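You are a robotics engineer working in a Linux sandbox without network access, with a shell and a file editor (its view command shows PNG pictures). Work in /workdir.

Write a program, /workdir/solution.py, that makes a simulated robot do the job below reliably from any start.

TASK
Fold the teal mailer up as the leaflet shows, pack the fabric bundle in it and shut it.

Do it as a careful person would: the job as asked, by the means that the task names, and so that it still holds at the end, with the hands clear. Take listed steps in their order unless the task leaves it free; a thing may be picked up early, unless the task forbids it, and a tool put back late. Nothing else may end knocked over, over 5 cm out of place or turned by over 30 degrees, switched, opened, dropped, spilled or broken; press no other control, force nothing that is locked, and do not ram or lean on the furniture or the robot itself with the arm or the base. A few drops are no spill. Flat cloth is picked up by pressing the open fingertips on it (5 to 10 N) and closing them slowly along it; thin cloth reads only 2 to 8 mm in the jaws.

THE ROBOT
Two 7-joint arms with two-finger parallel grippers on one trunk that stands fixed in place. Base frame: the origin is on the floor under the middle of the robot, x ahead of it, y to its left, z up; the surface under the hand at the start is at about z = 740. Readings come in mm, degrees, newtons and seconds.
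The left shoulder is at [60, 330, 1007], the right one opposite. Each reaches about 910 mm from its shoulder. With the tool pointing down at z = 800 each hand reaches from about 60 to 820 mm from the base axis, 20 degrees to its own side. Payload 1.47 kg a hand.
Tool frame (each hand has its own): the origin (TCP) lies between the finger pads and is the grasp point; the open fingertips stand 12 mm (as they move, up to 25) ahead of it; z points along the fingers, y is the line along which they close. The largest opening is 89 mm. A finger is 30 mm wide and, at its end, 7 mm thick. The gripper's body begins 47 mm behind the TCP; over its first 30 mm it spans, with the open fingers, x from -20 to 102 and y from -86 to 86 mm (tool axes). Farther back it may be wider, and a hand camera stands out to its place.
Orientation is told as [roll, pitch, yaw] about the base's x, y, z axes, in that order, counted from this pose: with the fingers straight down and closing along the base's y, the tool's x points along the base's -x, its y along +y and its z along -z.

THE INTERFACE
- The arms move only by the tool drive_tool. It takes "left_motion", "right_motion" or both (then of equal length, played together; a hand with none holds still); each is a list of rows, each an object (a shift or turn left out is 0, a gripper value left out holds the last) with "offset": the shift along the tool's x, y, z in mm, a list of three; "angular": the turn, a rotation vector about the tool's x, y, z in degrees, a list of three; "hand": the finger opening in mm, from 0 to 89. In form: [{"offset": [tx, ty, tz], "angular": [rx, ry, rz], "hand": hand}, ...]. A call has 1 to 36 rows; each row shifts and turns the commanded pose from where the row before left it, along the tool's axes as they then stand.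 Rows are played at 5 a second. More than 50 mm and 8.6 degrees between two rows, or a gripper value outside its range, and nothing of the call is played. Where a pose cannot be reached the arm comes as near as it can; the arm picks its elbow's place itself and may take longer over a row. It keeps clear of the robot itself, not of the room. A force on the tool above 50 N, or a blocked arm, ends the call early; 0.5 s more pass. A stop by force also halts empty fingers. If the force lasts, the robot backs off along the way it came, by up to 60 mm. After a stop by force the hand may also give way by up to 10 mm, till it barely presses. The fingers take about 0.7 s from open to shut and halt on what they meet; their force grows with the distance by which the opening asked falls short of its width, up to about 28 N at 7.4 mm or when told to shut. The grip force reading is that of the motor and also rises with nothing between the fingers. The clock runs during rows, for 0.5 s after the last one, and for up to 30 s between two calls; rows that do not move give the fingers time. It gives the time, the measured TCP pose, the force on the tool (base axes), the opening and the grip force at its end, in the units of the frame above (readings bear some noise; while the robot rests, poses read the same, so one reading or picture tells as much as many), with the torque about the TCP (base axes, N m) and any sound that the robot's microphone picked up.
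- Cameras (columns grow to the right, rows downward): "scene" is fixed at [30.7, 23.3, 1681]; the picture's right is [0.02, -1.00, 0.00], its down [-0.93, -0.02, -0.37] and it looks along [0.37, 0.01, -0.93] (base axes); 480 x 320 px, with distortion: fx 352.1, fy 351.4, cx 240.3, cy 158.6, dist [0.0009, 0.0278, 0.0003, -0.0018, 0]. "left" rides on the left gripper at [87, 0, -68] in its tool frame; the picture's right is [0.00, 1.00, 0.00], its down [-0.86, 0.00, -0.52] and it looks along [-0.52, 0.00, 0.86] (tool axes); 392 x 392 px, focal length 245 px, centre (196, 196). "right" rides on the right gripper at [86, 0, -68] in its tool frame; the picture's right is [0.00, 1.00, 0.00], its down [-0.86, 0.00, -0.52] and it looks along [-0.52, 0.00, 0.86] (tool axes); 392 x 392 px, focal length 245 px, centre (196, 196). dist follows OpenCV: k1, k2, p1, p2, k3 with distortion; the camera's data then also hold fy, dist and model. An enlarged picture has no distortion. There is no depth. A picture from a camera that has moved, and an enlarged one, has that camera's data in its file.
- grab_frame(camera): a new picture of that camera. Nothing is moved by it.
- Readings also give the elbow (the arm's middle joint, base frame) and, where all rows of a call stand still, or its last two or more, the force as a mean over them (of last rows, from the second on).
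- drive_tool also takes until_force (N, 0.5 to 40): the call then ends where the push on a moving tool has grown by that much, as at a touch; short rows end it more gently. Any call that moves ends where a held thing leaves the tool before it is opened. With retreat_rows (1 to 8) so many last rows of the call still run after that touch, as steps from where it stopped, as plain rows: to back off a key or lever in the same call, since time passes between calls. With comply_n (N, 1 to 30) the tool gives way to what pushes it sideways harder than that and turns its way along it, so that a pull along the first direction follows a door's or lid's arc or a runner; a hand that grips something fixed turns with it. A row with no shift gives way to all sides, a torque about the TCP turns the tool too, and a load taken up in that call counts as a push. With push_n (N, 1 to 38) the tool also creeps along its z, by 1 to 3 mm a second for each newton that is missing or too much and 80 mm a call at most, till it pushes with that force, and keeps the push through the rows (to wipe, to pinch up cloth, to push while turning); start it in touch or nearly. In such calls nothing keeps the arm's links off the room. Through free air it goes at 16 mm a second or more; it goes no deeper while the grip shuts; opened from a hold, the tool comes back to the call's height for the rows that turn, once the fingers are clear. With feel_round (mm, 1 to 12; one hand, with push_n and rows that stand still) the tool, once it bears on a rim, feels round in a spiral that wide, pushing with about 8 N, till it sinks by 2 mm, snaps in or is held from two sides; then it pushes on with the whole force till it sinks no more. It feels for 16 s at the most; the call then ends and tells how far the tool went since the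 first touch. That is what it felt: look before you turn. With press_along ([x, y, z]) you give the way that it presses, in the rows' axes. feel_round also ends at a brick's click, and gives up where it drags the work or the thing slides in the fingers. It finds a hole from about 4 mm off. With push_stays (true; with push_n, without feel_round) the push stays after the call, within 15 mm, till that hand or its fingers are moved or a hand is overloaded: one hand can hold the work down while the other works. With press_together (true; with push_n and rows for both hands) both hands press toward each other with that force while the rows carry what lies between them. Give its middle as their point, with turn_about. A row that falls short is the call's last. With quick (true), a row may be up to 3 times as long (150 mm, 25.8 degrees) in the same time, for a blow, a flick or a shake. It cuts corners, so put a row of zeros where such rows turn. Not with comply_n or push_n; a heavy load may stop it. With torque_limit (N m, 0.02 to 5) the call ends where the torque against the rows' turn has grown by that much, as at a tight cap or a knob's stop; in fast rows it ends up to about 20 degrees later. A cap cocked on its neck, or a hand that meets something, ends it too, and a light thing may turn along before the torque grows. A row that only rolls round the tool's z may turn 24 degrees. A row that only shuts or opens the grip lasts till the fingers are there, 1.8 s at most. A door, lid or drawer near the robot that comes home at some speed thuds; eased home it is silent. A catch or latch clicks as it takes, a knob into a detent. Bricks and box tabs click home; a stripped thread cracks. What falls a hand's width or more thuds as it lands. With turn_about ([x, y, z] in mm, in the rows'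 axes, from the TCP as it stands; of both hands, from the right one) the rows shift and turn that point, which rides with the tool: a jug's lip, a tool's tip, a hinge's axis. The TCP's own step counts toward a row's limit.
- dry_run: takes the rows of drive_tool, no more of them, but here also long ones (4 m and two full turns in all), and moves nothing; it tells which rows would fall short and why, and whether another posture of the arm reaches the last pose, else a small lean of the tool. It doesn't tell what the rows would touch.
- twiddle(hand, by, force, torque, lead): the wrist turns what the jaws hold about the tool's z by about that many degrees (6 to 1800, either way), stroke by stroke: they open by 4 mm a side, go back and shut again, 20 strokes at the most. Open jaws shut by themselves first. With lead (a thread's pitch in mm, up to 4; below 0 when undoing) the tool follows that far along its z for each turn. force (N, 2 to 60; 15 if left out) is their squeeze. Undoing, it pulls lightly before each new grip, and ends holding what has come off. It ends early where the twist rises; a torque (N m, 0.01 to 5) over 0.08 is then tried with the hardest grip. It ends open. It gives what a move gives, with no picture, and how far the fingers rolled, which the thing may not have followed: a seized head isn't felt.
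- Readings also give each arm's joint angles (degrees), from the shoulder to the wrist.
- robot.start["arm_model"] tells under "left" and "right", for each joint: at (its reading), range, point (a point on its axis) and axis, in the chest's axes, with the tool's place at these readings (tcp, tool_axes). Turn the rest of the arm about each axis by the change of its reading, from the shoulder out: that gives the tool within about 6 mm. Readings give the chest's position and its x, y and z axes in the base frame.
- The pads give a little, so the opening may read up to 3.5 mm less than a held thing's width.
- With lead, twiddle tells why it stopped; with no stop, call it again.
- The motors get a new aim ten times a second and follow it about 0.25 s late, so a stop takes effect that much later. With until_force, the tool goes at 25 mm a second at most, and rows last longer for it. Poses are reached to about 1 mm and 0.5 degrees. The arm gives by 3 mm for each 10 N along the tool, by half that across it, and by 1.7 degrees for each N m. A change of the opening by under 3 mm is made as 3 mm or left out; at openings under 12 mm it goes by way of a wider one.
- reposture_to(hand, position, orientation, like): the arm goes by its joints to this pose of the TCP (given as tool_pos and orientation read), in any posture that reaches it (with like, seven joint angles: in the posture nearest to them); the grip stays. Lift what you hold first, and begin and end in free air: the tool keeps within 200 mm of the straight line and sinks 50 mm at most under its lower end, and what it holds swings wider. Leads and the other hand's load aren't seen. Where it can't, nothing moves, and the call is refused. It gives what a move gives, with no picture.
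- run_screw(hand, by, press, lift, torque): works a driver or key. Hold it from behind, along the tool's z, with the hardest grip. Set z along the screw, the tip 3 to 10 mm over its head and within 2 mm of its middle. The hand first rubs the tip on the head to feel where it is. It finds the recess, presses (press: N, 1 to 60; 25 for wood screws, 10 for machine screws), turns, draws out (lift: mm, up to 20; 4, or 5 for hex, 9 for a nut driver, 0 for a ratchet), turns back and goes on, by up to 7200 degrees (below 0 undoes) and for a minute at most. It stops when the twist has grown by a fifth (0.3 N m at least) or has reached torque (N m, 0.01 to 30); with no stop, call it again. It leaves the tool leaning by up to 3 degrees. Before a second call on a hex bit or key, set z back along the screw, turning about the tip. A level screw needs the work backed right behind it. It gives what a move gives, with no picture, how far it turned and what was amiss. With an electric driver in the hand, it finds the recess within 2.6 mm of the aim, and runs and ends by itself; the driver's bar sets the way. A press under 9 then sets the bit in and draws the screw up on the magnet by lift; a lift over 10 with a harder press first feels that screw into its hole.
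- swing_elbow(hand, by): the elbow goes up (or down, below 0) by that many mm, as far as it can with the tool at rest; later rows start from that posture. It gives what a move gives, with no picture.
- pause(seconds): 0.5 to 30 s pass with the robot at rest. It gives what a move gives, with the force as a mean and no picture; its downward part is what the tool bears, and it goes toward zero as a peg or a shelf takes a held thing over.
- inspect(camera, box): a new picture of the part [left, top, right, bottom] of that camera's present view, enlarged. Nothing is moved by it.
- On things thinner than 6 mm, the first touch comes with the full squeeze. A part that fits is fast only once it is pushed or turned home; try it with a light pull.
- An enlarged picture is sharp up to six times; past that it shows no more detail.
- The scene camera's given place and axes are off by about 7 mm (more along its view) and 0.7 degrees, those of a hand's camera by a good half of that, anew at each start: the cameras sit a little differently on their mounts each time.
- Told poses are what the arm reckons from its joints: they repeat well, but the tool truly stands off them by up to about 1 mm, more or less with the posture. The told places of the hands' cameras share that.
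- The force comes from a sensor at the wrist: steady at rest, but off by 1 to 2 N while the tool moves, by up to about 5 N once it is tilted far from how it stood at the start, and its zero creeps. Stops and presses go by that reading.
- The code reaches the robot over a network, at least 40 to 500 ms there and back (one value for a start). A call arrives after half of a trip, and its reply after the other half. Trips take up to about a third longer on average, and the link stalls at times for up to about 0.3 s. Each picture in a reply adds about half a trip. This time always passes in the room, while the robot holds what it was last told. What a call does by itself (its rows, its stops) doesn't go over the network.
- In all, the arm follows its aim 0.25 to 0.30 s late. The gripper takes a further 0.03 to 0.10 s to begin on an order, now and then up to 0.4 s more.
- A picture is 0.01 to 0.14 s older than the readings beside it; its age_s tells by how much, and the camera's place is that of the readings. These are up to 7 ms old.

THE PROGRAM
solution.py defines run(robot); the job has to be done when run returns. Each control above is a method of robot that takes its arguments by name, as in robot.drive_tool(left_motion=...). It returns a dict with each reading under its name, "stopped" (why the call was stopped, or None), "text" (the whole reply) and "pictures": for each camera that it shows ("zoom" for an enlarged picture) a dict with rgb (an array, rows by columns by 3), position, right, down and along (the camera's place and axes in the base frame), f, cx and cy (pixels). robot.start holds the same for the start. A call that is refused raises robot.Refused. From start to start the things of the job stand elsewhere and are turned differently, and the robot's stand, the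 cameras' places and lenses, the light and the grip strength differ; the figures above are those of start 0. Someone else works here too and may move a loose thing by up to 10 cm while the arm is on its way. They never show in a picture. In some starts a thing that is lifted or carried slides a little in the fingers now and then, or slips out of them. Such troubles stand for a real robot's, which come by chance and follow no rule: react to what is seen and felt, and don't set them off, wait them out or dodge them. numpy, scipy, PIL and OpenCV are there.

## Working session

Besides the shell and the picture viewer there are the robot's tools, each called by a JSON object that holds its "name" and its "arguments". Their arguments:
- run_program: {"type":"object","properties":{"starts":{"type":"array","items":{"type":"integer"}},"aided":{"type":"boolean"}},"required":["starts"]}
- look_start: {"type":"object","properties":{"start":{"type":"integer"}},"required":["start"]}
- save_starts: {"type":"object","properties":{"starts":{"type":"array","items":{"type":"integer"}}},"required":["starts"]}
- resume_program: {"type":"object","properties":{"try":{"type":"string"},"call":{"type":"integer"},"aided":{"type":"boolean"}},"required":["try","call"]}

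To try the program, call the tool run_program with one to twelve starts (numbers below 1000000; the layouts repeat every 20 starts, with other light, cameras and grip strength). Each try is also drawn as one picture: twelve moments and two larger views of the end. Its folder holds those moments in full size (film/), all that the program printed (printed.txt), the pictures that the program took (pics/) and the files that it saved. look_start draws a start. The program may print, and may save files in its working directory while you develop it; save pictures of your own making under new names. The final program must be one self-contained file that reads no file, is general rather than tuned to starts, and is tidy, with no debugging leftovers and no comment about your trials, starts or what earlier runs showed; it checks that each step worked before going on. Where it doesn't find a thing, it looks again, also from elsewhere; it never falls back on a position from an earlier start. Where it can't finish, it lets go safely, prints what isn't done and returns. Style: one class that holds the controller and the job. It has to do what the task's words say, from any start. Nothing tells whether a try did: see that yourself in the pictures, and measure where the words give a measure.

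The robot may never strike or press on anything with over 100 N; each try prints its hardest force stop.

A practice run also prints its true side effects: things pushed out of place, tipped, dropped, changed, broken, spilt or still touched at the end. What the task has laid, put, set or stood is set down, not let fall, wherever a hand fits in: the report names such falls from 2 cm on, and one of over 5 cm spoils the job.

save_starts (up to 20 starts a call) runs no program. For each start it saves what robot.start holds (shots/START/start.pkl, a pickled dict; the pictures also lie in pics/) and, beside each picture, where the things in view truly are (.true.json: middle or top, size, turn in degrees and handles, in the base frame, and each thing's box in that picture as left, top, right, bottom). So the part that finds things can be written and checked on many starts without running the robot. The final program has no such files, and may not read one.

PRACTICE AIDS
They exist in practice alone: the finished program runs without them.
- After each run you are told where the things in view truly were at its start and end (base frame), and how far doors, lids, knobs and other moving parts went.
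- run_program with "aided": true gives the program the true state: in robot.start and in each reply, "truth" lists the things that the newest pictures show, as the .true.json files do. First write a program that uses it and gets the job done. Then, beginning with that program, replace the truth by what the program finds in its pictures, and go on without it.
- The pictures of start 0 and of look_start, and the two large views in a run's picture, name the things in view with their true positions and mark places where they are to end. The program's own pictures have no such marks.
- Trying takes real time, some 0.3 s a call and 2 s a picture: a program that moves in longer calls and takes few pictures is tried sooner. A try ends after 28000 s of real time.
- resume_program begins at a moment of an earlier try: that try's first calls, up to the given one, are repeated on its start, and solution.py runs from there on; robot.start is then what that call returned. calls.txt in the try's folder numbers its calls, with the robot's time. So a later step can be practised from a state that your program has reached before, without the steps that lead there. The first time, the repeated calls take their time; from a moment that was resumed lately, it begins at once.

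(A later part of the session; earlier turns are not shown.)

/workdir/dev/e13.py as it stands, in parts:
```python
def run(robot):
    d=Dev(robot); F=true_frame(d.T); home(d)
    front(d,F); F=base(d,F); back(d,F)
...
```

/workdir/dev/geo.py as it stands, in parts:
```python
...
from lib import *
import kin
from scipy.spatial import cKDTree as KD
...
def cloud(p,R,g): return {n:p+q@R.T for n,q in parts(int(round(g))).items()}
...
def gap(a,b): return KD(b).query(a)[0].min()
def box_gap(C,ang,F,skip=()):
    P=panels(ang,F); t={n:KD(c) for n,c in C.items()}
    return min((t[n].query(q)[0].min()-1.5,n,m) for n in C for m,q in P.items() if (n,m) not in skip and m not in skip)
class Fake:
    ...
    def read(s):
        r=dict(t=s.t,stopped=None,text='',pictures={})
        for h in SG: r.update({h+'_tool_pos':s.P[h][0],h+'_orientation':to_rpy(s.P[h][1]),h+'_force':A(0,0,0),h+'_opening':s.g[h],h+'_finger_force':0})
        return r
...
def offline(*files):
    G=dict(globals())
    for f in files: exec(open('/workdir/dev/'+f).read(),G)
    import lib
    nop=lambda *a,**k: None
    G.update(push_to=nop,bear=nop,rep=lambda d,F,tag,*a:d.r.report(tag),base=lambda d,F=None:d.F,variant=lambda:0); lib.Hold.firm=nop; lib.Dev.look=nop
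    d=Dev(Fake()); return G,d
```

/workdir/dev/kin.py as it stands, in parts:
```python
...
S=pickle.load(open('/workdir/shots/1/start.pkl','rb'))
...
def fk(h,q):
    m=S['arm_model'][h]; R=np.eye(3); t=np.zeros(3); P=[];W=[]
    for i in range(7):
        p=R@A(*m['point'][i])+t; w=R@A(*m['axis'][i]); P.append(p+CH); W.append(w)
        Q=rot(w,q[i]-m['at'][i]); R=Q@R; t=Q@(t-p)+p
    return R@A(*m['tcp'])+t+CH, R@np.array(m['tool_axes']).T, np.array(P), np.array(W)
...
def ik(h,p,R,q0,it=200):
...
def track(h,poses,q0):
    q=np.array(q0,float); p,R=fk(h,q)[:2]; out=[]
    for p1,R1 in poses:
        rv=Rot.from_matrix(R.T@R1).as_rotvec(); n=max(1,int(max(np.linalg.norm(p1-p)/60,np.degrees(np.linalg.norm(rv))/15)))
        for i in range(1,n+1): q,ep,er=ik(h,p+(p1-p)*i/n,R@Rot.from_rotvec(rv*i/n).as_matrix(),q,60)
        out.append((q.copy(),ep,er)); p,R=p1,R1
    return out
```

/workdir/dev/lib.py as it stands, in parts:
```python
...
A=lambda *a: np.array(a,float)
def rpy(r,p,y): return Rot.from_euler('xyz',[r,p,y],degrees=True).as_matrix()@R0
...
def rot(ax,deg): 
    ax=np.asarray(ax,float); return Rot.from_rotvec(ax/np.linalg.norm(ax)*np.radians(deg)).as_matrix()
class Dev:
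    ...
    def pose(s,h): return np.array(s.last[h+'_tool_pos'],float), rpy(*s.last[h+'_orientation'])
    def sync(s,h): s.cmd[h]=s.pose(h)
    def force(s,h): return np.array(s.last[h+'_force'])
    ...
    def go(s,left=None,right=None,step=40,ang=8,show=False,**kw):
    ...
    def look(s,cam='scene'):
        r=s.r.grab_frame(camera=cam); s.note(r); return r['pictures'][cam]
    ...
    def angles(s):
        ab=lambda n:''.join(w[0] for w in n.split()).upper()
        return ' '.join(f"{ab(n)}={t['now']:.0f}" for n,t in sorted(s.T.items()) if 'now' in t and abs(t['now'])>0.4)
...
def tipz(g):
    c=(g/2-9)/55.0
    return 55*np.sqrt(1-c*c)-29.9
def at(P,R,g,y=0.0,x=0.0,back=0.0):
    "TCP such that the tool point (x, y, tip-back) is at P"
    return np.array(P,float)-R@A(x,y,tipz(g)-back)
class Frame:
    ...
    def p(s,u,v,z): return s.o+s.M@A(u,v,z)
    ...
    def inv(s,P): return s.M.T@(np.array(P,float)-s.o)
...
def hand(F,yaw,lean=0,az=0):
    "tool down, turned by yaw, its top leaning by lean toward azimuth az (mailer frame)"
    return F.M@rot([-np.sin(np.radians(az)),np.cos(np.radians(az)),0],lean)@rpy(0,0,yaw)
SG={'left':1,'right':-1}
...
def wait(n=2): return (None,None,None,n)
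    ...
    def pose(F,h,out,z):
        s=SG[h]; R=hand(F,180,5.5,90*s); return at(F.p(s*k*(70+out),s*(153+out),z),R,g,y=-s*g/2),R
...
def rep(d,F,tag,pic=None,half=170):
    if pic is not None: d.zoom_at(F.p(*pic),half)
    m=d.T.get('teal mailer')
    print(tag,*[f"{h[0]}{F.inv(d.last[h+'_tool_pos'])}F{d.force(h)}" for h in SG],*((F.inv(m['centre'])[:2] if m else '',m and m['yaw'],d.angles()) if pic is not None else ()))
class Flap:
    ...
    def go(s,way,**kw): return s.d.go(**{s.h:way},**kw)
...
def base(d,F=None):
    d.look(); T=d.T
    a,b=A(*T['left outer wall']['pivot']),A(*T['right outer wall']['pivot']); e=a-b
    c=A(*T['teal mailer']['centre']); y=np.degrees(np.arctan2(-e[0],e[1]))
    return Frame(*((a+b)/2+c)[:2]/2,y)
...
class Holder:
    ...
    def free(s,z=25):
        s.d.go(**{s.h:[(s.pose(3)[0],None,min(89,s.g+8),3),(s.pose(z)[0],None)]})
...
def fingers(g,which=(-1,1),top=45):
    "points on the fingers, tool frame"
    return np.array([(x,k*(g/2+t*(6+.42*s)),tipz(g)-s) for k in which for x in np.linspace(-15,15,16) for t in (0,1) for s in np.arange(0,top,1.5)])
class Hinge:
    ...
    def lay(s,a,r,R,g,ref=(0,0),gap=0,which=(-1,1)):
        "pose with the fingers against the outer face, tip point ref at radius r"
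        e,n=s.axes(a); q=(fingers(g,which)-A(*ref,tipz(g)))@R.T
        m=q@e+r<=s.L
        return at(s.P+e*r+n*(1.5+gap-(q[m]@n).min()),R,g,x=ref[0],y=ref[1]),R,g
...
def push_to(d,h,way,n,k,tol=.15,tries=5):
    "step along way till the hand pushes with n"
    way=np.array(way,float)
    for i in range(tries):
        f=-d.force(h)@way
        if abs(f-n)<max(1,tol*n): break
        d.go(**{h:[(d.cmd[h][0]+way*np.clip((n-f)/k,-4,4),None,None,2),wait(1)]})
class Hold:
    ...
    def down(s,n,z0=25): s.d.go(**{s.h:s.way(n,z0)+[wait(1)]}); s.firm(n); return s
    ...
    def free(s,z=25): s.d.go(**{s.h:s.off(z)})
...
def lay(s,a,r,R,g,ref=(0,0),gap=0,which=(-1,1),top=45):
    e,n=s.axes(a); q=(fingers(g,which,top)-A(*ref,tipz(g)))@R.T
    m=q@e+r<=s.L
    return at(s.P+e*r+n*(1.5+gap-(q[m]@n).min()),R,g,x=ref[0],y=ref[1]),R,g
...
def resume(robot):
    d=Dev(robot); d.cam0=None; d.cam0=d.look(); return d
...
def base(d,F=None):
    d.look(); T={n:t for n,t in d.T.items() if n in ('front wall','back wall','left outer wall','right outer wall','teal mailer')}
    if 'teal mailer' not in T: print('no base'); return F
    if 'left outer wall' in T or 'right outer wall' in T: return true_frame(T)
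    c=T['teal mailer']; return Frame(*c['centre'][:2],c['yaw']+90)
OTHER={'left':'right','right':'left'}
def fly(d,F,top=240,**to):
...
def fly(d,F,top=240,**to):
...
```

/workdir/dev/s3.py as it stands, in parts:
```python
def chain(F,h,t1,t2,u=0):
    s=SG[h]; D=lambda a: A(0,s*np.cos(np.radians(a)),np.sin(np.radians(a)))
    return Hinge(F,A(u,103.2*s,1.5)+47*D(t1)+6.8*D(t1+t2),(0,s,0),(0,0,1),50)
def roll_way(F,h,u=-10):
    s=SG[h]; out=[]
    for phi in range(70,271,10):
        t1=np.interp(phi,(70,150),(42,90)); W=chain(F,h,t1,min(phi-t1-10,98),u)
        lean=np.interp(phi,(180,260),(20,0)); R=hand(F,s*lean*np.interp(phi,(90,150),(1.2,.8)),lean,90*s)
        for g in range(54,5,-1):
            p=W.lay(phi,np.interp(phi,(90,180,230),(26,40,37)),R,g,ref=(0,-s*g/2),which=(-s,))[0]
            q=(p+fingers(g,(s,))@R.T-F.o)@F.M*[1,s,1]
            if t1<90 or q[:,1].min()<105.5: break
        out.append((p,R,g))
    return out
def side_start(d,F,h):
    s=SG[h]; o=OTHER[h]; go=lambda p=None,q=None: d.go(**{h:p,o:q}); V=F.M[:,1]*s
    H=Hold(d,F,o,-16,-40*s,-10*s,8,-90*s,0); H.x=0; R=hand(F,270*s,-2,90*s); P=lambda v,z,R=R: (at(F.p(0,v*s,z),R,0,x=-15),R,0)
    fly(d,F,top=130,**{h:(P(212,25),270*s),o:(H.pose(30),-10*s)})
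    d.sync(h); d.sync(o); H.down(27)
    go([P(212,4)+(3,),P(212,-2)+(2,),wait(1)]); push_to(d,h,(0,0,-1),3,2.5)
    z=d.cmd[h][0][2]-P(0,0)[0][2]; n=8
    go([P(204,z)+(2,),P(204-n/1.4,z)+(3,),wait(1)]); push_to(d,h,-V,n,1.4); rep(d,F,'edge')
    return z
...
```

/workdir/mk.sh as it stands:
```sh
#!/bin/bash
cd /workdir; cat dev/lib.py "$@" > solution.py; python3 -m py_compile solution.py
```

View /workdir/a.png

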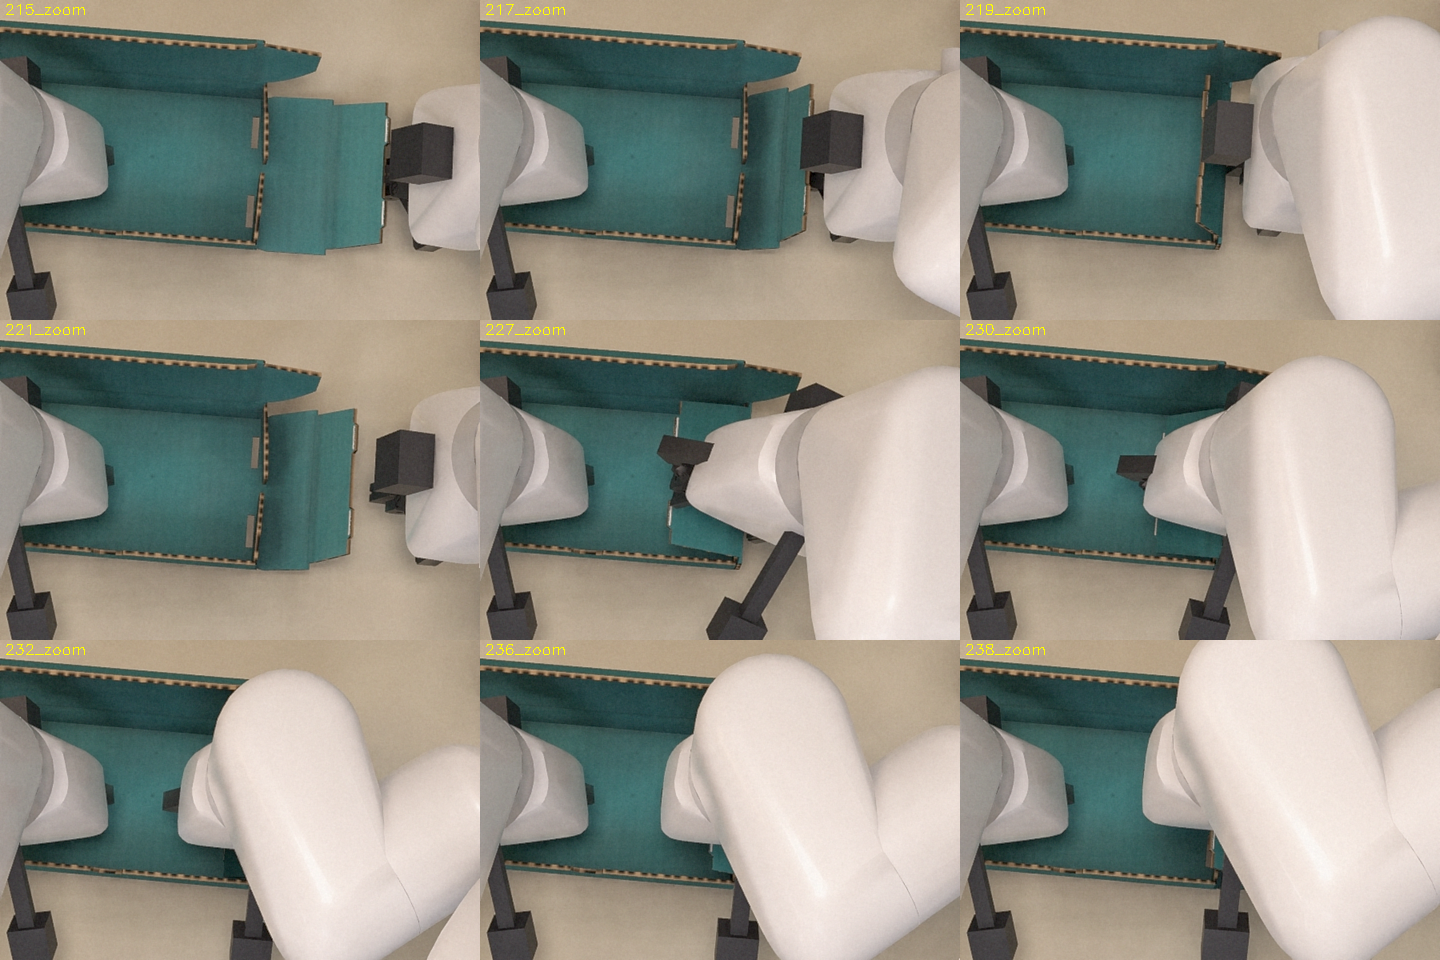

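```bash
cd /workdir; python3 - <<'E'
import json,glob
T=json.load(open(glob.glob('shots/15/pics/*scene.true.json')[0]))
T=T if isinstance(T,list) else T.get('things',T)
for t in T:
    if any(k in t['name'] for k in ('left','bundle','tuck','lid','leaf')): print({k:v for k,v in t.items() if k not in('box','pixel_box')})
E
grep -i grip runs/*/printed.txt | head -3 | cut -c1-200; grep -A1 -i '^grip' runs/*/printed.txt | head
```

```text
{'name': 'fabric bundle', 'centre': [529.0, -235.0, 755.0], 'size': [104.0, 52.0, 29.0], 'yaw': 160.0, 'tilt': 0, 'foot_top_z': [740.0, 769.0]}
{'name': 'teal mailer left outer wall', 'centre': [402.0, 207.0, 741.0], 'moves': 'turns', 'axis': [1.0, -0.03, 0.0], 'pivot': [401.0, 183.0, 741.0], 'now': 0.0, 'shut_open': [90.0, 0.0]}
{'name': 'teal mailer left back ear', 'centre': [478.0, 201.0, 741.0], 'handles': [[474.0, 220.0, 741.0]], 'moves': 'turns', 'axis': [1.0, -0.03, 0.0], 'pivot': [479.0, 177.0, 741.0], 'now': 0.0, 'shut_open': [90.0, 0.0]}
{'name': 'teal mailer left wall top', 'centre': [403.0, 234.0, 741.0], 'moves': 'turns', 'axis': [1.0, -0.03, 0.0], 'pivot': [402.0, 230.0, 741.0], 'now': 0.0, 'shut_open': [90.0, 0.0]}
{'name': 'teal mailer left inner wall', 'centre': [403.0, 260.0, 741.0], 'handles': [[404.0, 275.0, 741.0]], 'moves': 'turns', 'axis': [1.0, -0.03, 0.0], 'pivot': [403.0, 237.0, 741.0], 'now': 0.0, 'shut_open': [90.0, 0.0]}
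{'name': 'teal mailer left front ear', 'centre': [325.0, 206.0, 741.0], 'handles': [[330.0, 224.0, 741.0]], 'moves': 'turns', 'axis': [1.0, -0.03, 0.0], 'pivot': [323.0, 182.0, 741.0], 'now': -0.0, 'shut_open': [90.0, 0.0]}
{'name': 'teal mailer left lid wing', 'centre': [556.0, 184.0, 741.0], 'handles': [[568.0, 197.0, 741.0]], 'moves': 'turns', 'axis': [1.0, -0.03, 0.0], 'pivot': [552.0, 167.0, 741.0], 'now': 0.0, 'shut_open': [90.0, 0.0]}
{'name': 'teal mailer lid', 'centre': [551.0, 75.0, 741.0], 'moves': 'turns', 'axis': [-0.03, -1.0, 0.0], 'pivot': [499.0, 77.0, 741.0], 'now': -0.0, 'shut_open': [90.0, 0.0]}
runs/014_start1/printed.txt:grip t 10.8 L [399.9 230.  980.3] F[0.  0.1 0.1] g88.7 R [ 412.7 -163.4  764.5] F[0.3 0.1 0.3] g52.0 | [352.0, 102.0, 741.0] -91.0 0 
runs/014_start1/printed.txt:grip t 10.8 L [399.9 230.  980.3] F[0.  0.1 0.1] g88.7 R [ 412.7 -163.4  764.5] F[0.3 0.1 0.3] g52.0 | [352.0, 102.0, 741.0] -91.0 0 
runs/014_start1/printed.txt-27.6
```

```bash
cd /workdir; python3 - <<'E'
s=open('dev/s3.py').read()
s=s.replace("min(phi-t1-10,98),u)","min(phi-t1-10,np.interp(phi,(200,250),(98,70))),u)").replace("np.interp(phi,(90,180,230),(26,40,37))","np.interp(phi,(90,180,210,270),(26,40,38,29))")
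open('dev/s3.py','w').write(s)
E
cat > dev/m.py <<'E'
def run(robot):
    d=resume(robot); h='right'; F=base(d); s=-1; see=(0,-100,30); go=lambda p: d.go(right=p)
    W=roll_way(F,h)
    for a,b in ((10,14),(14,16),(16,17),(17,18),(18,19),(19,20),(20,21)): go(W[a:b]+[wait(1)]); rep(d,F,f'roll {b} g{d.last[h+"_opening"]}/{W[b-1][2]}',see,110)
    d.look(h)
    R=hand(F,0); P=lambda z: (at(F.p(-12,99*s,z),R,0),R,0)
    go([(None,None,30,3),(d.cmd[h][0]+A(0,0,50),None)]); rep(d,F,'free',see,110); go([P(60)+(4,),P(42)+(4,),wait(1)]); push_to(d,h,(0,0,-1),24,2.3); rep(d,F,'seat',see,110)
    go([P(55)+(3,),P(120)]); rep(d,F,'done',see,110)
    H=Hold(d,F,'left',-16,-40*s,-10*s,8,-90*s,0); H.x=0; H.free(100); d.look(); print(d.angles())
E
python3 - <<'E'
s=open('/workdir/dev/lib.py').read()
s+='''
SHOW=['']
def _angles(s):
    ab=lambda n:''.join(w[0] for w in n.split()).upper()
    return ' '.join(f"{ab(n)}={t['now']:.0f}" for n,t in sorted(s.T.items()) if 'now' in t and abs(t['now'])>0.4 and re.search(SHOW[0],ab(n)))
Dev.angles=_angles
'''
open('/workdir/dev/lib.py','w').write(s)
E
sed -i 's/^def run(robot):/def run(robot):\n    SHOW[0]="R.[WT]"/' dev/m.py; ./mk.sh dev/s1.py dev/s2.py dev/s3.py dev/m.py
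```

```text
(no output)
```

{"name": "resume_program", "arguments": {"try": "046_start15", "call": 188, "aided": true}}

```text
start 15: the program ran to its end; ended at 430 s after 30 calls; force stops 0; side effects: none; picture: runs/047_start15/film.png
truly, at the start (base frame, mm): teal mailer middle [398.0, 80.0, 741.0], turned -92.0 degrees; fabric bundle middle [529.0, -235.0, 755.0], turned 160.0 degrees; teal mailer inside top [402.0, 80.0, 743.0], turned -92.0 degrees; teal mailer left outer wall middle [402.0, 207.0, 741.0], turned to 0.0 degrees (shut 90.0, open 0.0); teal mailer left back ear middle [478.0, 201.0, 741.0], turned to 0.0 degrees (shut 90.0, open 0.0); teal mailer left wall top middle [403.0, 234.0, 741.0], turned to 0.0 degrees (shut 90.0, open 0.0); teal mailer left inner wall middle [403.0, 260.0, 741.0], turned to 0.0 degrees (shut 90.0, open 0.0); teal mailer left front ear middle [325.0, 206.0, 741.0], turned to -0.0 degrees (shut 90.0, open 0.0); teal mailer back wall middle [475.0, 78.0, 741.0], turned to -0.0 degrees (shut 90.0, open 0.0); teal mailer right inner wall middle [392.0, -100.0, 741.0], turned to 0.0 degrees (shut 90.0, open 0.0); teal mailer left lid wing middle [556.0, 184.0, 741.0], turned to 0.0 degrees (shut 90.0, open 0.0); teal mailer right wall top middle [393.0, -74.0, 741.0], turned to 0.0 degrees (shut 90.0, open 0.0); teal mailer front wall middle [320.0, 83.0, 741.0], turned to 0.0 degrees (shut 90.0, open 0.0); teal mailer right back ear middle [470.0, -45.0, 741.0], turned to 0.0 degrees (shut 90.0, open 0.0); teal mailer right outer wall middle [394.0, -47.0, 741.0], turned to 0.0 degrees (shut 90.0, open 0.0); teal mailer lid middle [551.0, 75.0, 741.0], turned to -0.0 degrees (shut 90.0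, open 0.0)
truly, at the end (base frame, mm): teal mailer middle [389.0, 57.0, 741.0], turned -89.0 degrees; fabric bundle middle [529.0, -235.0, 755.0], turned 160.0 degrees; teal mailer inside top [393.0, 57.0, 743.0], turned -89.0 degrees; teal mailer right lid wing middle [446.0, -51.0, 843.0], turned to 0.1 degrees (shut 90.0, open 0.0); teal mailer lid middle [445.0, 58.0, 841.0], turned to 0.7 degrees (shut 90.0, open 0.0); teal mailer left wall top middle [388.0, 157.0, 788.0], turned to 93.1 degrees (shut 90.0, open 0.0); teal mailer right inner wall middle [391.0, -68.0, 794.0], turned to 36.0 degrees (shut 90.0, open 0.0); teal mailer tuck flap middle [439.0, 57.0, 912.0], turned to 21.4 degrees (shut 90.0, open 0.0); teal mailer left lid wing middle [444.0, 166.0, 843.0], turned to 0.1 degrees (shut 90.0, open 0.0); teal mailer left inner wall middle [388.0, 153.0, 765.0], turned to 86.0 degrees (shut 90.0, open 0.0); teal mailer left front ear middle [357.0, 157.0, 764.0], turned to 89.4 degrees (shut 90.0, open 0.0); teal mailer front wall middle [335.0, 56.0, 765.0], turned to 88.8 degrees (shut 90.0, open 0.0); teal mailer left outer wall middle [388.0, 160.0, 765.0], turned to 89.4 degrees (shut 90.0, open 0.0); teal mailer right front ear middle [359.0, -46.0, 764.0], turned to 83.4 degrees (shut 90.0, open 0.0); teal mailer right back ear middle [422.0, -45.0, 764.0], turned to 85.1 degrees (shut 90.0, open 0.0); teal mailer right outer wall middle [391.0, -65.0, 756.0], turned to 37.6 degrees (shut 90.0, open 0.0)
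truly, parts that move: teal mailer left outer wall turns from 90 (shut) to 0 (open) degrees: 0 at the start, 0 to 89.4 on the way, 89.4 at the end; teal mailer left back ear turns from 90 (shut) to 0 (open) degrees: 0 at the start, 0 to 0 on the way, 0 at the end; teal mailer left wall top turns from 90 (shut) to 0 (open) degrees: 0 at the start, 0 to 93.2 on the way, 93.1 at the end; teal mailer left inner wall turns from 90 (shut) to 0 (open) degrees: 0 at the start, 0 to 86 on the way, 86 at the end; teal mailer left front ear turns from 90 (shut) to 0 (open) degrees: -0 at the start, -0 to 89.4 on the way, 89.4 at the end; teal mailer back wall turns from 90 (shut) to 0 (open) degrees: -0 at the start, -0 to 88.7 on the way, 88.7 at the end; teal mailer right inner wall turns from 90 (shut) to 0 (open) degrees: 0 at the start, 0 to 67.7 on the way, 36 at the end; teal mailer left lid wing turns from 90 (shut) to 0 (open) degrees: 0 at the start, 0 to 0.1 on the way, 0.1 at the end
roll 14 g51.6/52 l[-15.9  42.8  26.8]F[-0.2  1.6 24. ] r[-15.7 -89.1  52.9]F[-0.8  0.   2.1] [ 0.2 -0. ] -89.0 RIW=12 ROW=90 RWT=96
STOP stopped in row 3 (right hand): the held thing left the tool; the commanded pose is now the
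roll 16 g41.6/42 l[-15.5  43.   27.2]F[-1.   2.1  3.7] r[-13.1 -90.5  48.5]F[-0.4 -1.2  3.4] [ 0.2 -0. ] -89.0 RIW=25 ROW=90 RWT=99
roll 17 g32.5/35 l[-15.4  42.4  27.4]F[-0.2  1.5  2.9] r[-11.8 -93.2  46.7]F[-2.4 -2.8  4.8] [ 1.2 -0. ] -89.0 RIW=39 ROW=90 RWT=99
STOP stopped in row 2 (right hand): the held thing left the tool; the commanded pose is now the
roll 18 g27.2/28 l[-15.2  42.4  27.5]F[-0.1  0.4  2.2] r[-11.4 -94.4  46.5]F[-1.7 -1.3  3.5] [ 1.2 -0. ] -89.0 RIW=47 ROW=90 RWT=99
roll 19 g20.8/22 l[-15.2  42.2  27.4]F[ 0.3 -0.1  2.2] r[-10.2 -95.6  46.1]F[-0.1  1.   1.1] [ 5.2 -0.1] -90.0 RIW=57 ROW=90 RWT=99
roll 20 g19.6/15 l[-15.5  42.7  27.4]F[1.1 0.  2.3] r[ -9.4 -97.   46.7]F[ 1.5 -0.9  3.8] [ 4.2 -1.1] -90.0 RIW=60 ROW=89 RWT=98
roll 21 g18.8/10 l[-16.3  42.2  27.3]F[-0.5 -1.3  2.8] r[-10.4 -99.1  47.2]F[1.1 2.4 1.8] [ 3.1 -3.1] -89.0 RIW=67 ROW=89 RWT=93
free l[-16.2  43.4  27.3]F[-0.7  1.2  3.4] r[ -10.  -100.7   96.5]F[-0.1 -0.7  0.6] [ 4.1 -5.1] -89.0 RIW=36 ROW=52 RWT=58
seat l[-16.2  43.3  27.3]F[0.  0.6 3. ] r[-11.4 -97.1  64. ]F[-5.5 -3.9 21.8] [ 4.1 -5.1] -89.0 RIW=50 ROW=26 RWT=80
done l[-16.2  43.3  27.2]F[-0.2  0.8  3. ] r[-12.9 -98.7 143.6]F[-0.5 -0.5  0.5] [ 4.1 -5.1] -89.0 RIW=36 RWT=58
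RIW=36 RWT=58
```

```bash
cd /workdir; cat >> dev/lib.py <<'E'
def resume(robot):
    d=Dev(robot); d.cam0=None; d.cam0=d.look()
    for h in SG:
        f=d.force(h)[2]
        if f>15: d.cmd[h]=(d.cmd[h][0]-A(6.3,-3.7*SG[h],11.7)*f/24,d.cmd[h][1])
    return d
E
python3 - <<'E'
s=open('dev/s3.py').read()
a=s.index('def roll_way'); b=s.index('def side_start')
s=s[:a]+'''def roll_way(F,h,u=-10):
    s=SG[h]; out=[]
    for phi in range(70,241,10):
        t1=np.interp(phi,(70,150),(42,90)); W=chain(F,h,t1,min(phi-t1-10,98),u)
        lean=np.interp(phi,(180,230),(20,0)); R=hand(F,s*lean*np.interp(phi,(90,150),(1.2,.8)),lean,90*s)
        for g in range(54,5,-1):
            p=W.lay(phi,np.interp(phi,(90,180,240),(26,40,42)),R,g,ref=(0,-s*g/2),which=(-s,))[0]
            q=(p+fingers(g,(s,))@R.T-F.o)@F.M*[1,s,1]
            if t1<90 or q[:,1].min()<105.5: break
        out.append((p,R,g))
    for g,v,z in ((26,93,11),(22,95,13),(18,97,15),(14,99,17),(10,100.5,19),(6,101,20)): out.append((at(F.p(u,v*s,z),R,g),R,g))
    return out
'''+s[b:]
open('dev/s3.py','w').write(s)
E
cat > dev/m.py <<'E'
def run(robot):
    SHOW[0]="R.[WT]"
    d=resume(robot); h='right'; F=base(d); s=-1; see=(0,-100,30); go=lambda p: d.go(right=p)
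    W=roll_way(F,h); print([(F.inv(w[0]+w[1][:,2]*tipz(w[2])),w[2]) for w in W[15:19]])
    for a,b in ((10,16),(16,18),(18,19),(19,20),(20,21),(21,22),(22,23),(23,24)): go(W[a:b]+[wait(1)]); rep(d,F,f'roll {b} g{d.last[h+"_opening"]}/{W[b-1][2]}',see,110)
    R=hand(F,0); P=lambda z: (at(F.p(-12,99*s,z),R,0),R,0)
    go([(None,None,30,3),(d.cmd[h][0]+A(0,0,50),None)]); rep(d,F,'free',see,110); go([P(60)+(4,),P(42)+(4,),wait(1)]); push_to(d,h,(0,0,-1),24,2.3); rep(d,F,'seat',see,110)
    go([P(55)+(3,),P(120)]); rep(d,F,'done',see,110)
    H=Hold(d,F,'left',-16,-40*s,-10*s,8,-90*s,0); H.x=0; H.free(100); d.look(); print(d.angles())
E
./mk.sh dev/s1.py dev/s2.py dev/s3.py dev/m.py
```

```text
(no output)
```

{"name": "resume_program", "arguments": {"try": "046_start15", "call": 188, "aided": true}}

```text
start 15: the program ran to its end; ended at 424 s after 27 calls; force stops 0; side effects: none; picture: runs/048_start15/film.png
truly, at the start (base frame, mm): teal mailer middle [398.0, 80.0, 741.0], turned -92.0 degrees; fabric bundle middle [529.0, -235.0, 755.0], turned 160.0 degrees; teal mailer inside top [402.0, 80.0, 743.0], turned -92.0 degrees; teal mailer left outer wall middle [402.0, 207.0, 741.0], turned to 0.0 degrees (shut 90.0, open 0.0); teal mailer left back ear middle [478.0, 201.0, 741.0], turned to 0.0 degrees (shut 90.0, open 0.0); teal mailer left wall top middle [403.0, 234.0, 741.0], turned to 0.0 degrees (shut 90.0, open 0.0); teal mailer left inner wall middle [403.0, 260.0, 741.0], turned to 0.0 degrees (shut 90.0, open 0.0); teal mailer left front ear middle [325.0, 206.0, 741.0], turned to -0.0 degrees (shut 90.0, open 0.0); teal mailer back wall middle [475.0, 78.0, 741.0], turned to -0.0 degrees (shut 90.0, open 0.0);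 teal mailer right inner wall middle [392.0, -100.0, 741.0], turned to 0.0 degrees (shut 90.0, open 0.0); teal mailer left lid wing middle [556.0, 184.0, 741.0], turned to 0.0 degrees (shut 90.0, open 0.0); teal mailer right wall top middle [393.0, -74.0, 741.0], turned to 0.0 degrees (shut 90.0, open 0.0); teal mailer front wall middle [320.0, 83.0, 741.0], turned to 0.0 degrees (shut 90.0, open 0.0); teal mailer right back ear middle [470.0, -45.0, 741.0], turned to 0.0 degrees (shut 90.0, open 0.0); teal mailer right outer wall middle [394.0, -47.0, 741.0], turned to 0.0 degrees (shut 90.0, open 0.0); teal mailer lid middle [551.0, 75.0, 741.0], turned to -0.0 degrees (shut 90.0, open 0.0)
truly, at the end (base frame, mm): teal mailer middle [386.0, 61.0, 741.0], turned -89.0 degrees; fabric bundle middle [529.0, -235.0, 755.0], turned 160.0 degrees; teal mailer inside top [390.0, 61.0, 743.0], turned -89.0 degrees; teal mailer right lid wing middle [443.0, -47.0, 843.0], turned to 0.1 degrees (shut 90.0, open 0.0); teal mailer lid middle [441.0, 62.0, 841.0], turned to 0.4 degrees (shut 90.0, open 0.0); teal mailer tuck flap middle [434.0, 61.0, 912.0], turned to 21.2 degrees (shut 90.0, open 0.0); teal mailer right wall top middle [388.0, -40.0, 788.0], turned to 91.3 degrees (shut 90.0, open 0.0); teal mailer left wall top middle [384.0, 161.0, 788.0], turned to 93.1 degrees (shut 90.0, open 0.0); teal mailer left inner wall middle [384.0, 157.0, 765.0], turned to 86.0 degrees (shut 90.0, open 0.0); teal mailer front wall middle [332.0, 59.0, 765.0], turned to 89.3 degrees (shut 90.0, open 0.0); teal mailer left outer wall middle [384.0, 164.0, 765.0], turned to 89.4 degrees (shut 90.0, open 0.0); teal mailer right inner wall middle [388.0, -36.0, 765.0], turned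 to 87.9 degrees (shut 90.0, open 0.0); teal mailer right outer wall middle [388.0, -43.0, 765.0], turned to 89.4 degrees (shut 90.0, open 0.0); teal mailer right front ear middle [357.0, -40.0, 764.0], turned to 89.4 degrees (shut 90.0, open 0.0); teal mailer back wall middle [440.0, 62.0, 765.0], turned to 89.2 degrees (shut 90.0, open 0.0); leaflet middle [779.0, 83.0, 873.0], turned -101.0 degrees
truly, parts that move: teal mailer left outer wall turns from 90 (shut) to 0 (open) degrees: 0 at the start, 0 to 89.4 on the way, 89.4 at the end; teal mailer left back ear turns from 90 (shut) to 0 (open) degrees: 0 at the start, 0 to 0 on the way, 0 at the end; teal mailer left wall top turns from 90 (shut) to 0 (open) degrees: 0 at the start, 0 to 93.1 on the way, 93.1 at the end; teal mailer left inner wall turns from 90 (shut) to 0 (open) degrees: 0 at the start, 0 to 86 on the way, 86 at the end; teal mailer left front ear turns from 90 (shut) to 0 (open) degrees: -0 at the start, -0 to -0 on the way, -0 at the end; teal mailer back wall turns from 90 (shut) to 0 (open) degrees: -0 at the start, -0 to 89.2 on the way, 89.2 at the end; teal mailer right inner wall turns from 90 (shut) to 0 (open) degrees: 0 at the start, 0 to 110.5 on the way, 87.9 at the end; teal mailer left lid wing turns from 90 (shut) to 0 (open) degrees: 0 at the start, 0 to 0.1 on the way, 0.1 at the end
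[(array([-11.2, -84.9,  21.1]), 43), (array([-10. , -86.5,  16.6]), 36), (array([-10. , -89.7,  11.9]), 31), (array([-10., -93.,  11.]), 26)]
roll 16 g43.6/43 l[-15.8  42.8  26.8]F[-0.4  1.7 23.9] r[-11.  -85.5  45.4]F[-0.8 -1.   4. ] [ 0.2 -0. ] -89.0 RIW=26 ROW=90 RWT=99
roll 18 g30.0/31 l[-15.8  42.8  26.8]F[-0.6  1.5 23.7] r[ -9.8 -90.   36.9]F[-0.4 -0.2  3.4] [ 0.2 -0. ] -89.0 RIW=50 ROW=90 RWT=99
roll 19 g25.6/26 l[-15.8  42.8  26.8]F[-0.5  1.8 24. ] r[ -9.9 -92.3  36. ]F[2.5 0.4 1.6] [ 0.2 -0. ] -89.0 RIW=57 ROW=90 RWT=99
roll 20 g23.6/22 l[-15.9  42.7  26.8]F[-0.5  1.8 24. ] r[-10.1 -93.7  36.2]F[ 2.4  3.  -2.6] [ 0.2 -0. ] -89.0 RIW=60 ROW=89 RWT=98
roll 21 g14.4/18 l[-16.   42.6  26.8]F[-0.9  2.  24.4] r[-10.6 -98.3  39.1]F[-0.7 -2.   0. ] [-0.8  0. ] -89.0 RIW=85 ROW=89 RWT=81
roll 22 g9.2/14 l[-16.   42.4  26.8]F[-0.2  1.2 23.3] r[ -10.4 -100.8   41.1]F[-0.4 -4.   1.8] [-0.8 -1. ] -89.0 RIW=109 ROW=90 RWT=70
roll 23 g10.4/10 l[-16.   42.4  26.8]F[-0.7  1.2 24.1] r[ -10.5 -100.4   42.9]F[ 0.6 -0.3 -2.4] [-0.8 -1. ] -89.0 RIW=109 ROW=90 RWT=70
roll 24 g9.2/6 l[-16.   42.4  26.8]F[-0.5  1.3 23.9] r[ -10.4 -100.7   43. ]F[-2.3 -1.5  0.6] [-0.8 -1. ] -89.0 RIW=108 ROW=90 RWT=72
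free l[-15.9  42.4  26.8]F[-0.3  1.2 23.7] r[  -9.8 -101.1   94.5]F[-0.2 -0.7  0.4] [ 0.2 -1. ] -89.0 RIW=102 ROW=90 RWT=76
!! heard: click, click
seat l[-15.9  42.4  26.8]F[ 0.6  1.  23.3] r[-12.  -97.   73.2]F[-7.5 -4.4 21.5] [ 0.2 -1. ] -89.0 RIW=88 ROW=91 RWT=93
done l[-15.9  42.4  26.8]F[ 0.   1.1 23. ] r[-12.5 -99.  143.6]F[-0.3 -0.3  0.2] [ 0.2 -1. ] -89.0 RIW=88 ROW=89 RWT=91
RIW=88 ROW=89 RWT=91
```

```bash
cd /workdir
tail -3 runs/048_start15/calls.txt; cd dev; cat > c5.py <<'E'
from geo import *
print(kin.S['arm_model']['left']['range'])
for xc,yc in ((320,20),(385,60)):
  F=Frame(xc,yc,0)
  for h in SG:
    s=SG[h]
    for cam in (90,270):
      q0=kin.ik(h,F.p(10,210*s,290),rpy(0,0,cam*s),[18,-10,0,130,0,60,-162+cam])[0]
      R=hand(F,cam*s,90,90*s); H=F.p(54,75*s,153)
      P=[(F.p(54,230*s,200),R)]+[(H+rot([0,1,0],-t)@A(0,0,25),rot([0,1,0],-t)@R) for t in (0,50,105)]+[(F.p(54,80*s,100),R)]
      print(xc,h,cam,*[f'{np.round(q).astype(int)} {ep+er:.0f} el{kin.fk(h,q)[2][3].round().astype(int)}' for q,ep,er in kin.track(h,P,q0)[1::2]],sep='\n   ')
E
python3 c5.py
```

```text
213 421.1 s inspect
214 423.5 s drive_tool
215 424.0 s grab_frame
[[-175.0, 175.0], [-116.0, 118.0], [-175.0, 175.0], [-3.0, 181.0], [-175.0, 175.0], [-95.0, 178.0], [-175.0, 175.0]]
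320
   left
   90
   [ 103  -34 -105  152   73   61 -156] 0 el[ 150  491 1241]
   [  70 -116 -127  156  -58   40 -175] 10 el[ 15 579 850]
320
   left
   270
   [ 103  -35 -105  152   73   60   24] 0 el[ 150  493 1239]
   [ 100  -51 -107  155   63   46  -82] 0 el[ 152  554 1180]
320
   right
   90
   [ 112  -35 -105  151   81   57 -160] 0 el[ 174 -479 1238]
   [  83 -115 -126  156  -60   28 -175] 0 el[  74 -587  857]
320
   right
   270
   [ 112  -34 -106  151   82   58   20] 0 el[ 174 -474 1241]
   [ 113  -44 -109  153   79   50  -91] 0 el[ 190 -510 1205]
385
   left
   90
   [  31   24  -41  137   89  107 -157] 0 el[ 210  281 1259]
   [ -54   30   45  141   72   74 -175] 89 el[ 195  450 1244]
385
   left
   270
   [ 31  24 -41 137  89 107  23] 0 el[ 210  281 1259]
   [ 29  27 -39 140  89 108 -88] 0 el[ 225  275 1249]
385
   right
   90
   [  40   21  -30  137  105   95 -154] 0 el[ 191 -254 1264]
   [ 101   96  -69  152  175  140 -175] 124 el[ 55 -36 958]
385
   right
   270
   [ 40  21 -30 137 105  95  26] 0 el[ 191 -254 1264]
   [ 44  26 -33 141 107  98 -84] 0 el[ 199 -235 1252]
```

```bash
cd /workdir/dev; cat > s4.py <<'E'
def swing(F,w,P,deg):
    "pose w turned about the line along v through P; positive = toward the robot"
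    Q=rot(F.M[:,1],-deg); P=F.p(*P); return (P+Q@(w[0]-P),Q@w[1])+tuple(w[2:])
def holder(d,F,o,v=0):
    H=Hold(d,F,o,-16,v,0,12,180,0); H.x=0; return H
def tuck_way(F,h):
    s=SG[h]; R=hand(F,270*s,90,90*s); P=lambda v,g: (at(F.p(55,v*s,153.2+25),R,0),R,g)
    return P,[swing(F,P(64,0),(55,0,153.2),t) for t in range(5,101,5)]
def tuck(d,F,h):
    s=SG[h]; o=OTHER[h]; go=lambda p=None,q=None: d.go(**{h:p,o:q}); see=(40,0,100)
    P,W=tuck_way(F,h); H=holder(d,F,o); R=hand(F,270*s,45,90*s)
    fly(d,F,**{h:((F.p(55,200*s,210),R,70),270*s),o:(H.pose(30),0)}); d.sync(o); H.down(25)
    go([P(130,70),P(64,70)+(4,),wait(1)]); rep(d,F,'round',see); print(d.last[h+'_joint angles'])
    go([P(64,0)+(4,),wait(1)]); rep(d,F,f'pinch {d.last[h+"_opening"]}',see)
    go(W+[wait(1)]); rep(d,F,'bent',see); print(d.last[h+'_joint angles'])
    w=W[10]; go(W[-2:9:-2]+[w[:2]+(30,3),(w[0]+F.M@A(0,80*s,0),w[1],30,3)]); rep(d,F,'tuck',see)
    return H
def wing_way(F,h):
    s=SG[h]; R=hand(F,270*s,60,90*s); W=Hinge(F,(55,92*s,92),(0,s,0),(-1,0,0),40); out=[]
    for a in range(-20,171,10):
        for g in range(46,5,-1):
            p=W.lay(a,28,R,g,ref=(-15,-s*g/2),which=(-s,))[0]
            if F.inv(p)[0]+g/2<58.5: break
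        out.append((p,R,g))
    return out
def wing(d,F,h,back=0):
    s=SG[h]; o=OTHER[h]; go=lambda p=None,q=None: d.go(**{h:p,o:q}); see=(40,60*s,100); V=F.M[:,1]*s
    W=wing_way(F,h)
    go([(W[0][0]+V*60+A(0,0,30),)+W[0][1:],W[0]+(3,),wait(1)]); print(d.last[h+'_joint angles'])
    for a,b in ((0,7),(7,12),(12,16),(16,20)): go(W[a:b]+[wait(1)]); rep(d,F,f'wing {b*10-30} g{d.last[h+"_opening"]}/{W[b-1][2]}',see)
    T=lambda w,t: swing(F,w,(54.5,0,48.5),-t); rest=0
    if back:
        go([T(W[-1],t) for t in range(5,back+1,5)]+[wait(1)]); rep(d,F,'back',see); rest=.58*(back-9); go([T(W[-1],rest)+(3,)])
    go([T(w,rest) for w in W[-2:9:-1]]+[(T(W[10],rest)[0]+V*70+A(0,0,20),None,None,3)]); rep(d,F,'wing',see)
def wings(d,F):
    H=tuck(d,F,'right'); wing(d,F,'right'); H.free(130)
    H=holder(d,F,'right'); W=wing_way(F,'left')
    d.go(right=[(F.p(40,-220,240),hand(F,-270))])
    fly(d,F,left=((W[0][0]+F.M@A(0,70,90),)+W[0][1:],270),right=(H.pose(30),0)); d.sync('right'); H.down(25)
    wing(d,F,'left',35); H.free(130)
E
cat > c6.py <<'E'
from geo import *
G,d=offline('s3.py','s4.py'); 
tray=dict(FW=89,BW=89,LBE=90,LFE=90,RBE=90,RFE=90,LOW=90,ROW=90,LWT=90,RWT=90,LIW=90,RIW=90)
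F=Frame(385,60,0); H=G['holder'](d,F,'left'); HC=cloud(*H.pose(3))
print('holder',[(t,box_gap(HC,dict(tray,TF=t),F,('base',))) for t in (0,60,100)], box_gap(HC,dict(tray,TF=100),F,('base','FW')))
P,W=G['tuck_way'](F,'right')
for t,w in [(0,P(64,70)),(0,P(64,0))]+[(5*i+5,W[i]) for i in (9,15,19)]:
    C=cloud(*w); print(t,box_gap(C,dict(tray,TF=t),F,('TF',)),min(gap(np.vstack(list(C.values())),c) for c in HC.values()).round())
for i,w in enumerate(G['wing_way'](F,'right')):
    C=cloud(*w); a=i*10-20
    if i%2: print(a,F.inv(w[0]),w[2],box_gap(C,dict(tray,TF=52,RLW=a),F,('RLW','L')),min(c[:,2].min() for c in C.values()).round()-740,min(gap(np.vstack(list(C.values())),c) for c in HC.values()).round(),box_gap(HC,dict(tray,TF=52,RLW=a),F,('base','FW')))
for F in (Frame(385,60,0),Frame(320,20,0)):
    d.F=F; G['wings'](d,F)
E
python3 c6.py | cut -c1-200 | grep -v '^\[' | sed 's/np.float64//g'; cd ..
```

```text
holder [(0, ((7.132799615422179), 'knuckle', 'FW')), (60, ((7.132799615422179), 'knuckle', 'FW')), (100, ((7.132799615422179), 'knuckle', 'FW'))] ((10.581817246
0 ((7.892526554046544), 'camera', 'RLW') 29.0
0 ((7.892526554046544), 'camera', 'RLW') 58.0
50 ((7.7359139936200485), 'knuckle', 'RLW') 35.0
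80 ((5.933177103090849), 'knuckle', 'RLW') 28.0
100 ((-1.0142732360955822), 'knuckle', 'RLW') 27.0
-10 [  79.3 -145.6   91.4] 6 ((34.869438254194975), 'finger', 'ROW') 30.0 102.0 ((32.8182390067725), 'body', 'TF')
10 [  63.2 -150.3   91.4] 6 ((35.98454442434493), 'finger', 'RWT') 30.0 93.0 ((32.8182390067725), 'body', 'TF')
30 [  52.3 -148.7   91.5] 11 ((34.45425193949224), 'finger', 'RWT') 30.0 83.0 ((32.8182390067725), 'body', 'TF')
50 [  47.5 -143.3   91.5] 21 ((29.77023265246975), 'finger', 'ROW') 30.0 73.0 ((32.8182390067725), 'body', 'TF')
70 [  43.9 -134.    91.4] 28 ((22.714664843080048), 'finger', 'ROW') 30.0 61.0 ((32.8182390067725), 'body', 'TF')
90 [  42.5 -122.4   91.4] 31 ((16.803378479777766), 'finger', 'RWT') 30.0 50.0 ((32.8182390067725), 'body', 'TF')
110 [  43.2 -112.8   91.4] 30 ((16.020231847623744), 'finger', 'RWT') 30.0 44.0 ((32.8182390067725), 'body', 'TF')
130 [  45.1 -104.3   91.5] 25 ((16.264862775970933), 'finger', 'BW') 30.0 43.0 ((32.8182390067725), 'body', 'TF')
150 [ 48.7 -97.7  91.6] 18 ((16.26160880723828), 'finger', 'BW') 30.0 46.0 ((32.8182390067725), 'body', 'TF')
170 [ 53.2 -93.8  91.5] 9 ((16.291005456542223), 'finger', 'BW') 30.0 51.0 ((32.8182390067725), 'body', 'TF')
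reposture right 4.6 None
round t13 hands:29,body,finger joint l:12,7 joint r:12,7 table:28,l,knuckle/workdir/dev/geo.py:82: UserWarning: Gimbal lock detected. Setting third angle to zero since it is not possible to uniquely determine all angles.
  s.t+=1; return s.read()
Traceback (most recent call last):
  File "/workdir/dev/c6.py", line 13, in <module>
    d.F=F; G['wings'](d,F)
           ~~~~~~~~~~^^^^^
  File "<string>", line 36, in wings
  File "<string>", line 13, in tuck
KeyError: 'right_joint angles'
```

```bash
cd /workdir/dev; sed -i "s/h+'_finger_force':0})/h+'_finger_force':0,h+'_joint angles':s.q[h].round()})/; s/^import kin/import kin, warnings; warnings.simplefilter('ignore')/" geo.py
sed -i "s/            if F.inv(p)\[0\]+g\/2<58.5: break/            if F.inv(p)[0]+g\/2<58.5 or (a<90 and g==32): break/" s4.py; python3 c6.py | cut -c1-200 | sed 's/np.float64//g' | tail -n +17; cd ..
cat > dev/m.py <<'E'
def run(robot):
    SHOW[0]="^(L|TF|.LW|BW)$"
    d=resume(robot); F=base(d); wings(d,F); d.look(); print(d.angles())
E
./mk.sh dev/s4.py dev/m.py
```

```text
reposture right 4.6 [ 22. -19.   5. 126.   2.  73. 117.]
round t13 hands:29,body,finger joint l:12,7 joint r:12,7 table:28,l,knuckle
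[ 29.  20. -21. 138. 101.  92.  25.]
pinch 0.0 t15 table:28,l,knuckle
bent t21 hands:26,body,finger table:28,l,knuckle
[ 31.  23. -22. 141. 103.  94. -81.]
tuck t25 hands:22,body,finger table:28,l,knuckle
[ 35.  22. -26. 130.  87.  68.  34.]
wing 40 g32.0/32 t31 table:28,l,knuckle
wing 90 g31.0/31 t33 table:28,l,knuckle
wing 130 g25.0/25 t35 table:28,l,knuckle
wing 170 g9.0/9 t37 table:28,l,knuckle
wing t40 table:28,l,knuckle
reposture left 50.600000000000065 [ 15. -27.  -4. 132.  -2.  75. 102.]
reposture right 53.600000000000065 [  22.  -19.    5.  126.    2.   73. -153.]
[ 21.  23. -31. 129.  74.  78.  30.]
wing 40 g32.0/32 t64 joint l:8,7 table:28,r,knuckle
wing 90 g31.0/31 t67 table:28,r,knuckle
wing 130 g25.0/25 t69 table:28,r,knuckle
wing 170 g9.0/9 t71 table:28,r,knuckle
back t73 table:25,l,camera
wing t78 table:25,l,camera
reposture right 86.80000000000032 [ 22. -35.   5. 137.   3.  77. 115.]
reposture left 89.80000000000032 [  20.  -38.    1.  140.    0.   78. -160.]
round t99 hands:29,body,finger joint l:15,7 table:28,l,knuckle
[ 55.  16. -52. 151.  98. 100.  20.]
pinch 0.0 t101 table:28,l,knuckle
bent t106 hands:26,body,finger table:28,l,knuckle
[ 55.  22. -51. 154. 100. 105. -85.]
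tuck t110 hands:22,body,finger table:28,l,knuckle
[ 63.  20. -60. 143.  88.  77.  28.]
wing 40 g32.0/32 t116 table:28,l,knuckle
wing 90 g31.0/31 t118 table:28,l,knuckle
wing 130 g25.0/25 t120 table:28,l,knuckle
wing 170 g9.0/9 t122 table:28,l,knuckle
wing t126 table:28,l,knuckle
reposture left 136.0000000000005 [ 19. -38.   1. 140.   1.  78. 110.]
reposture right 139.0000000000005 [  22.  -35.    4.  138.    2.   77. -155.]
[ 43.  15. -46. 143.  79.  73.  27.]
wing 40 g32.0/32 t150 joint l:15,7 table:28,r,knuckle
wing 90 g31.0/31 t152 table:28,r,knuckle
wing 130 g25.0/25 t154 table:28,r,knuckle
wing 170 g9.0/9 t156 table:28,r,knuckle
back t159 table:25,l,camera
wing t164 table:25,l,camera
```

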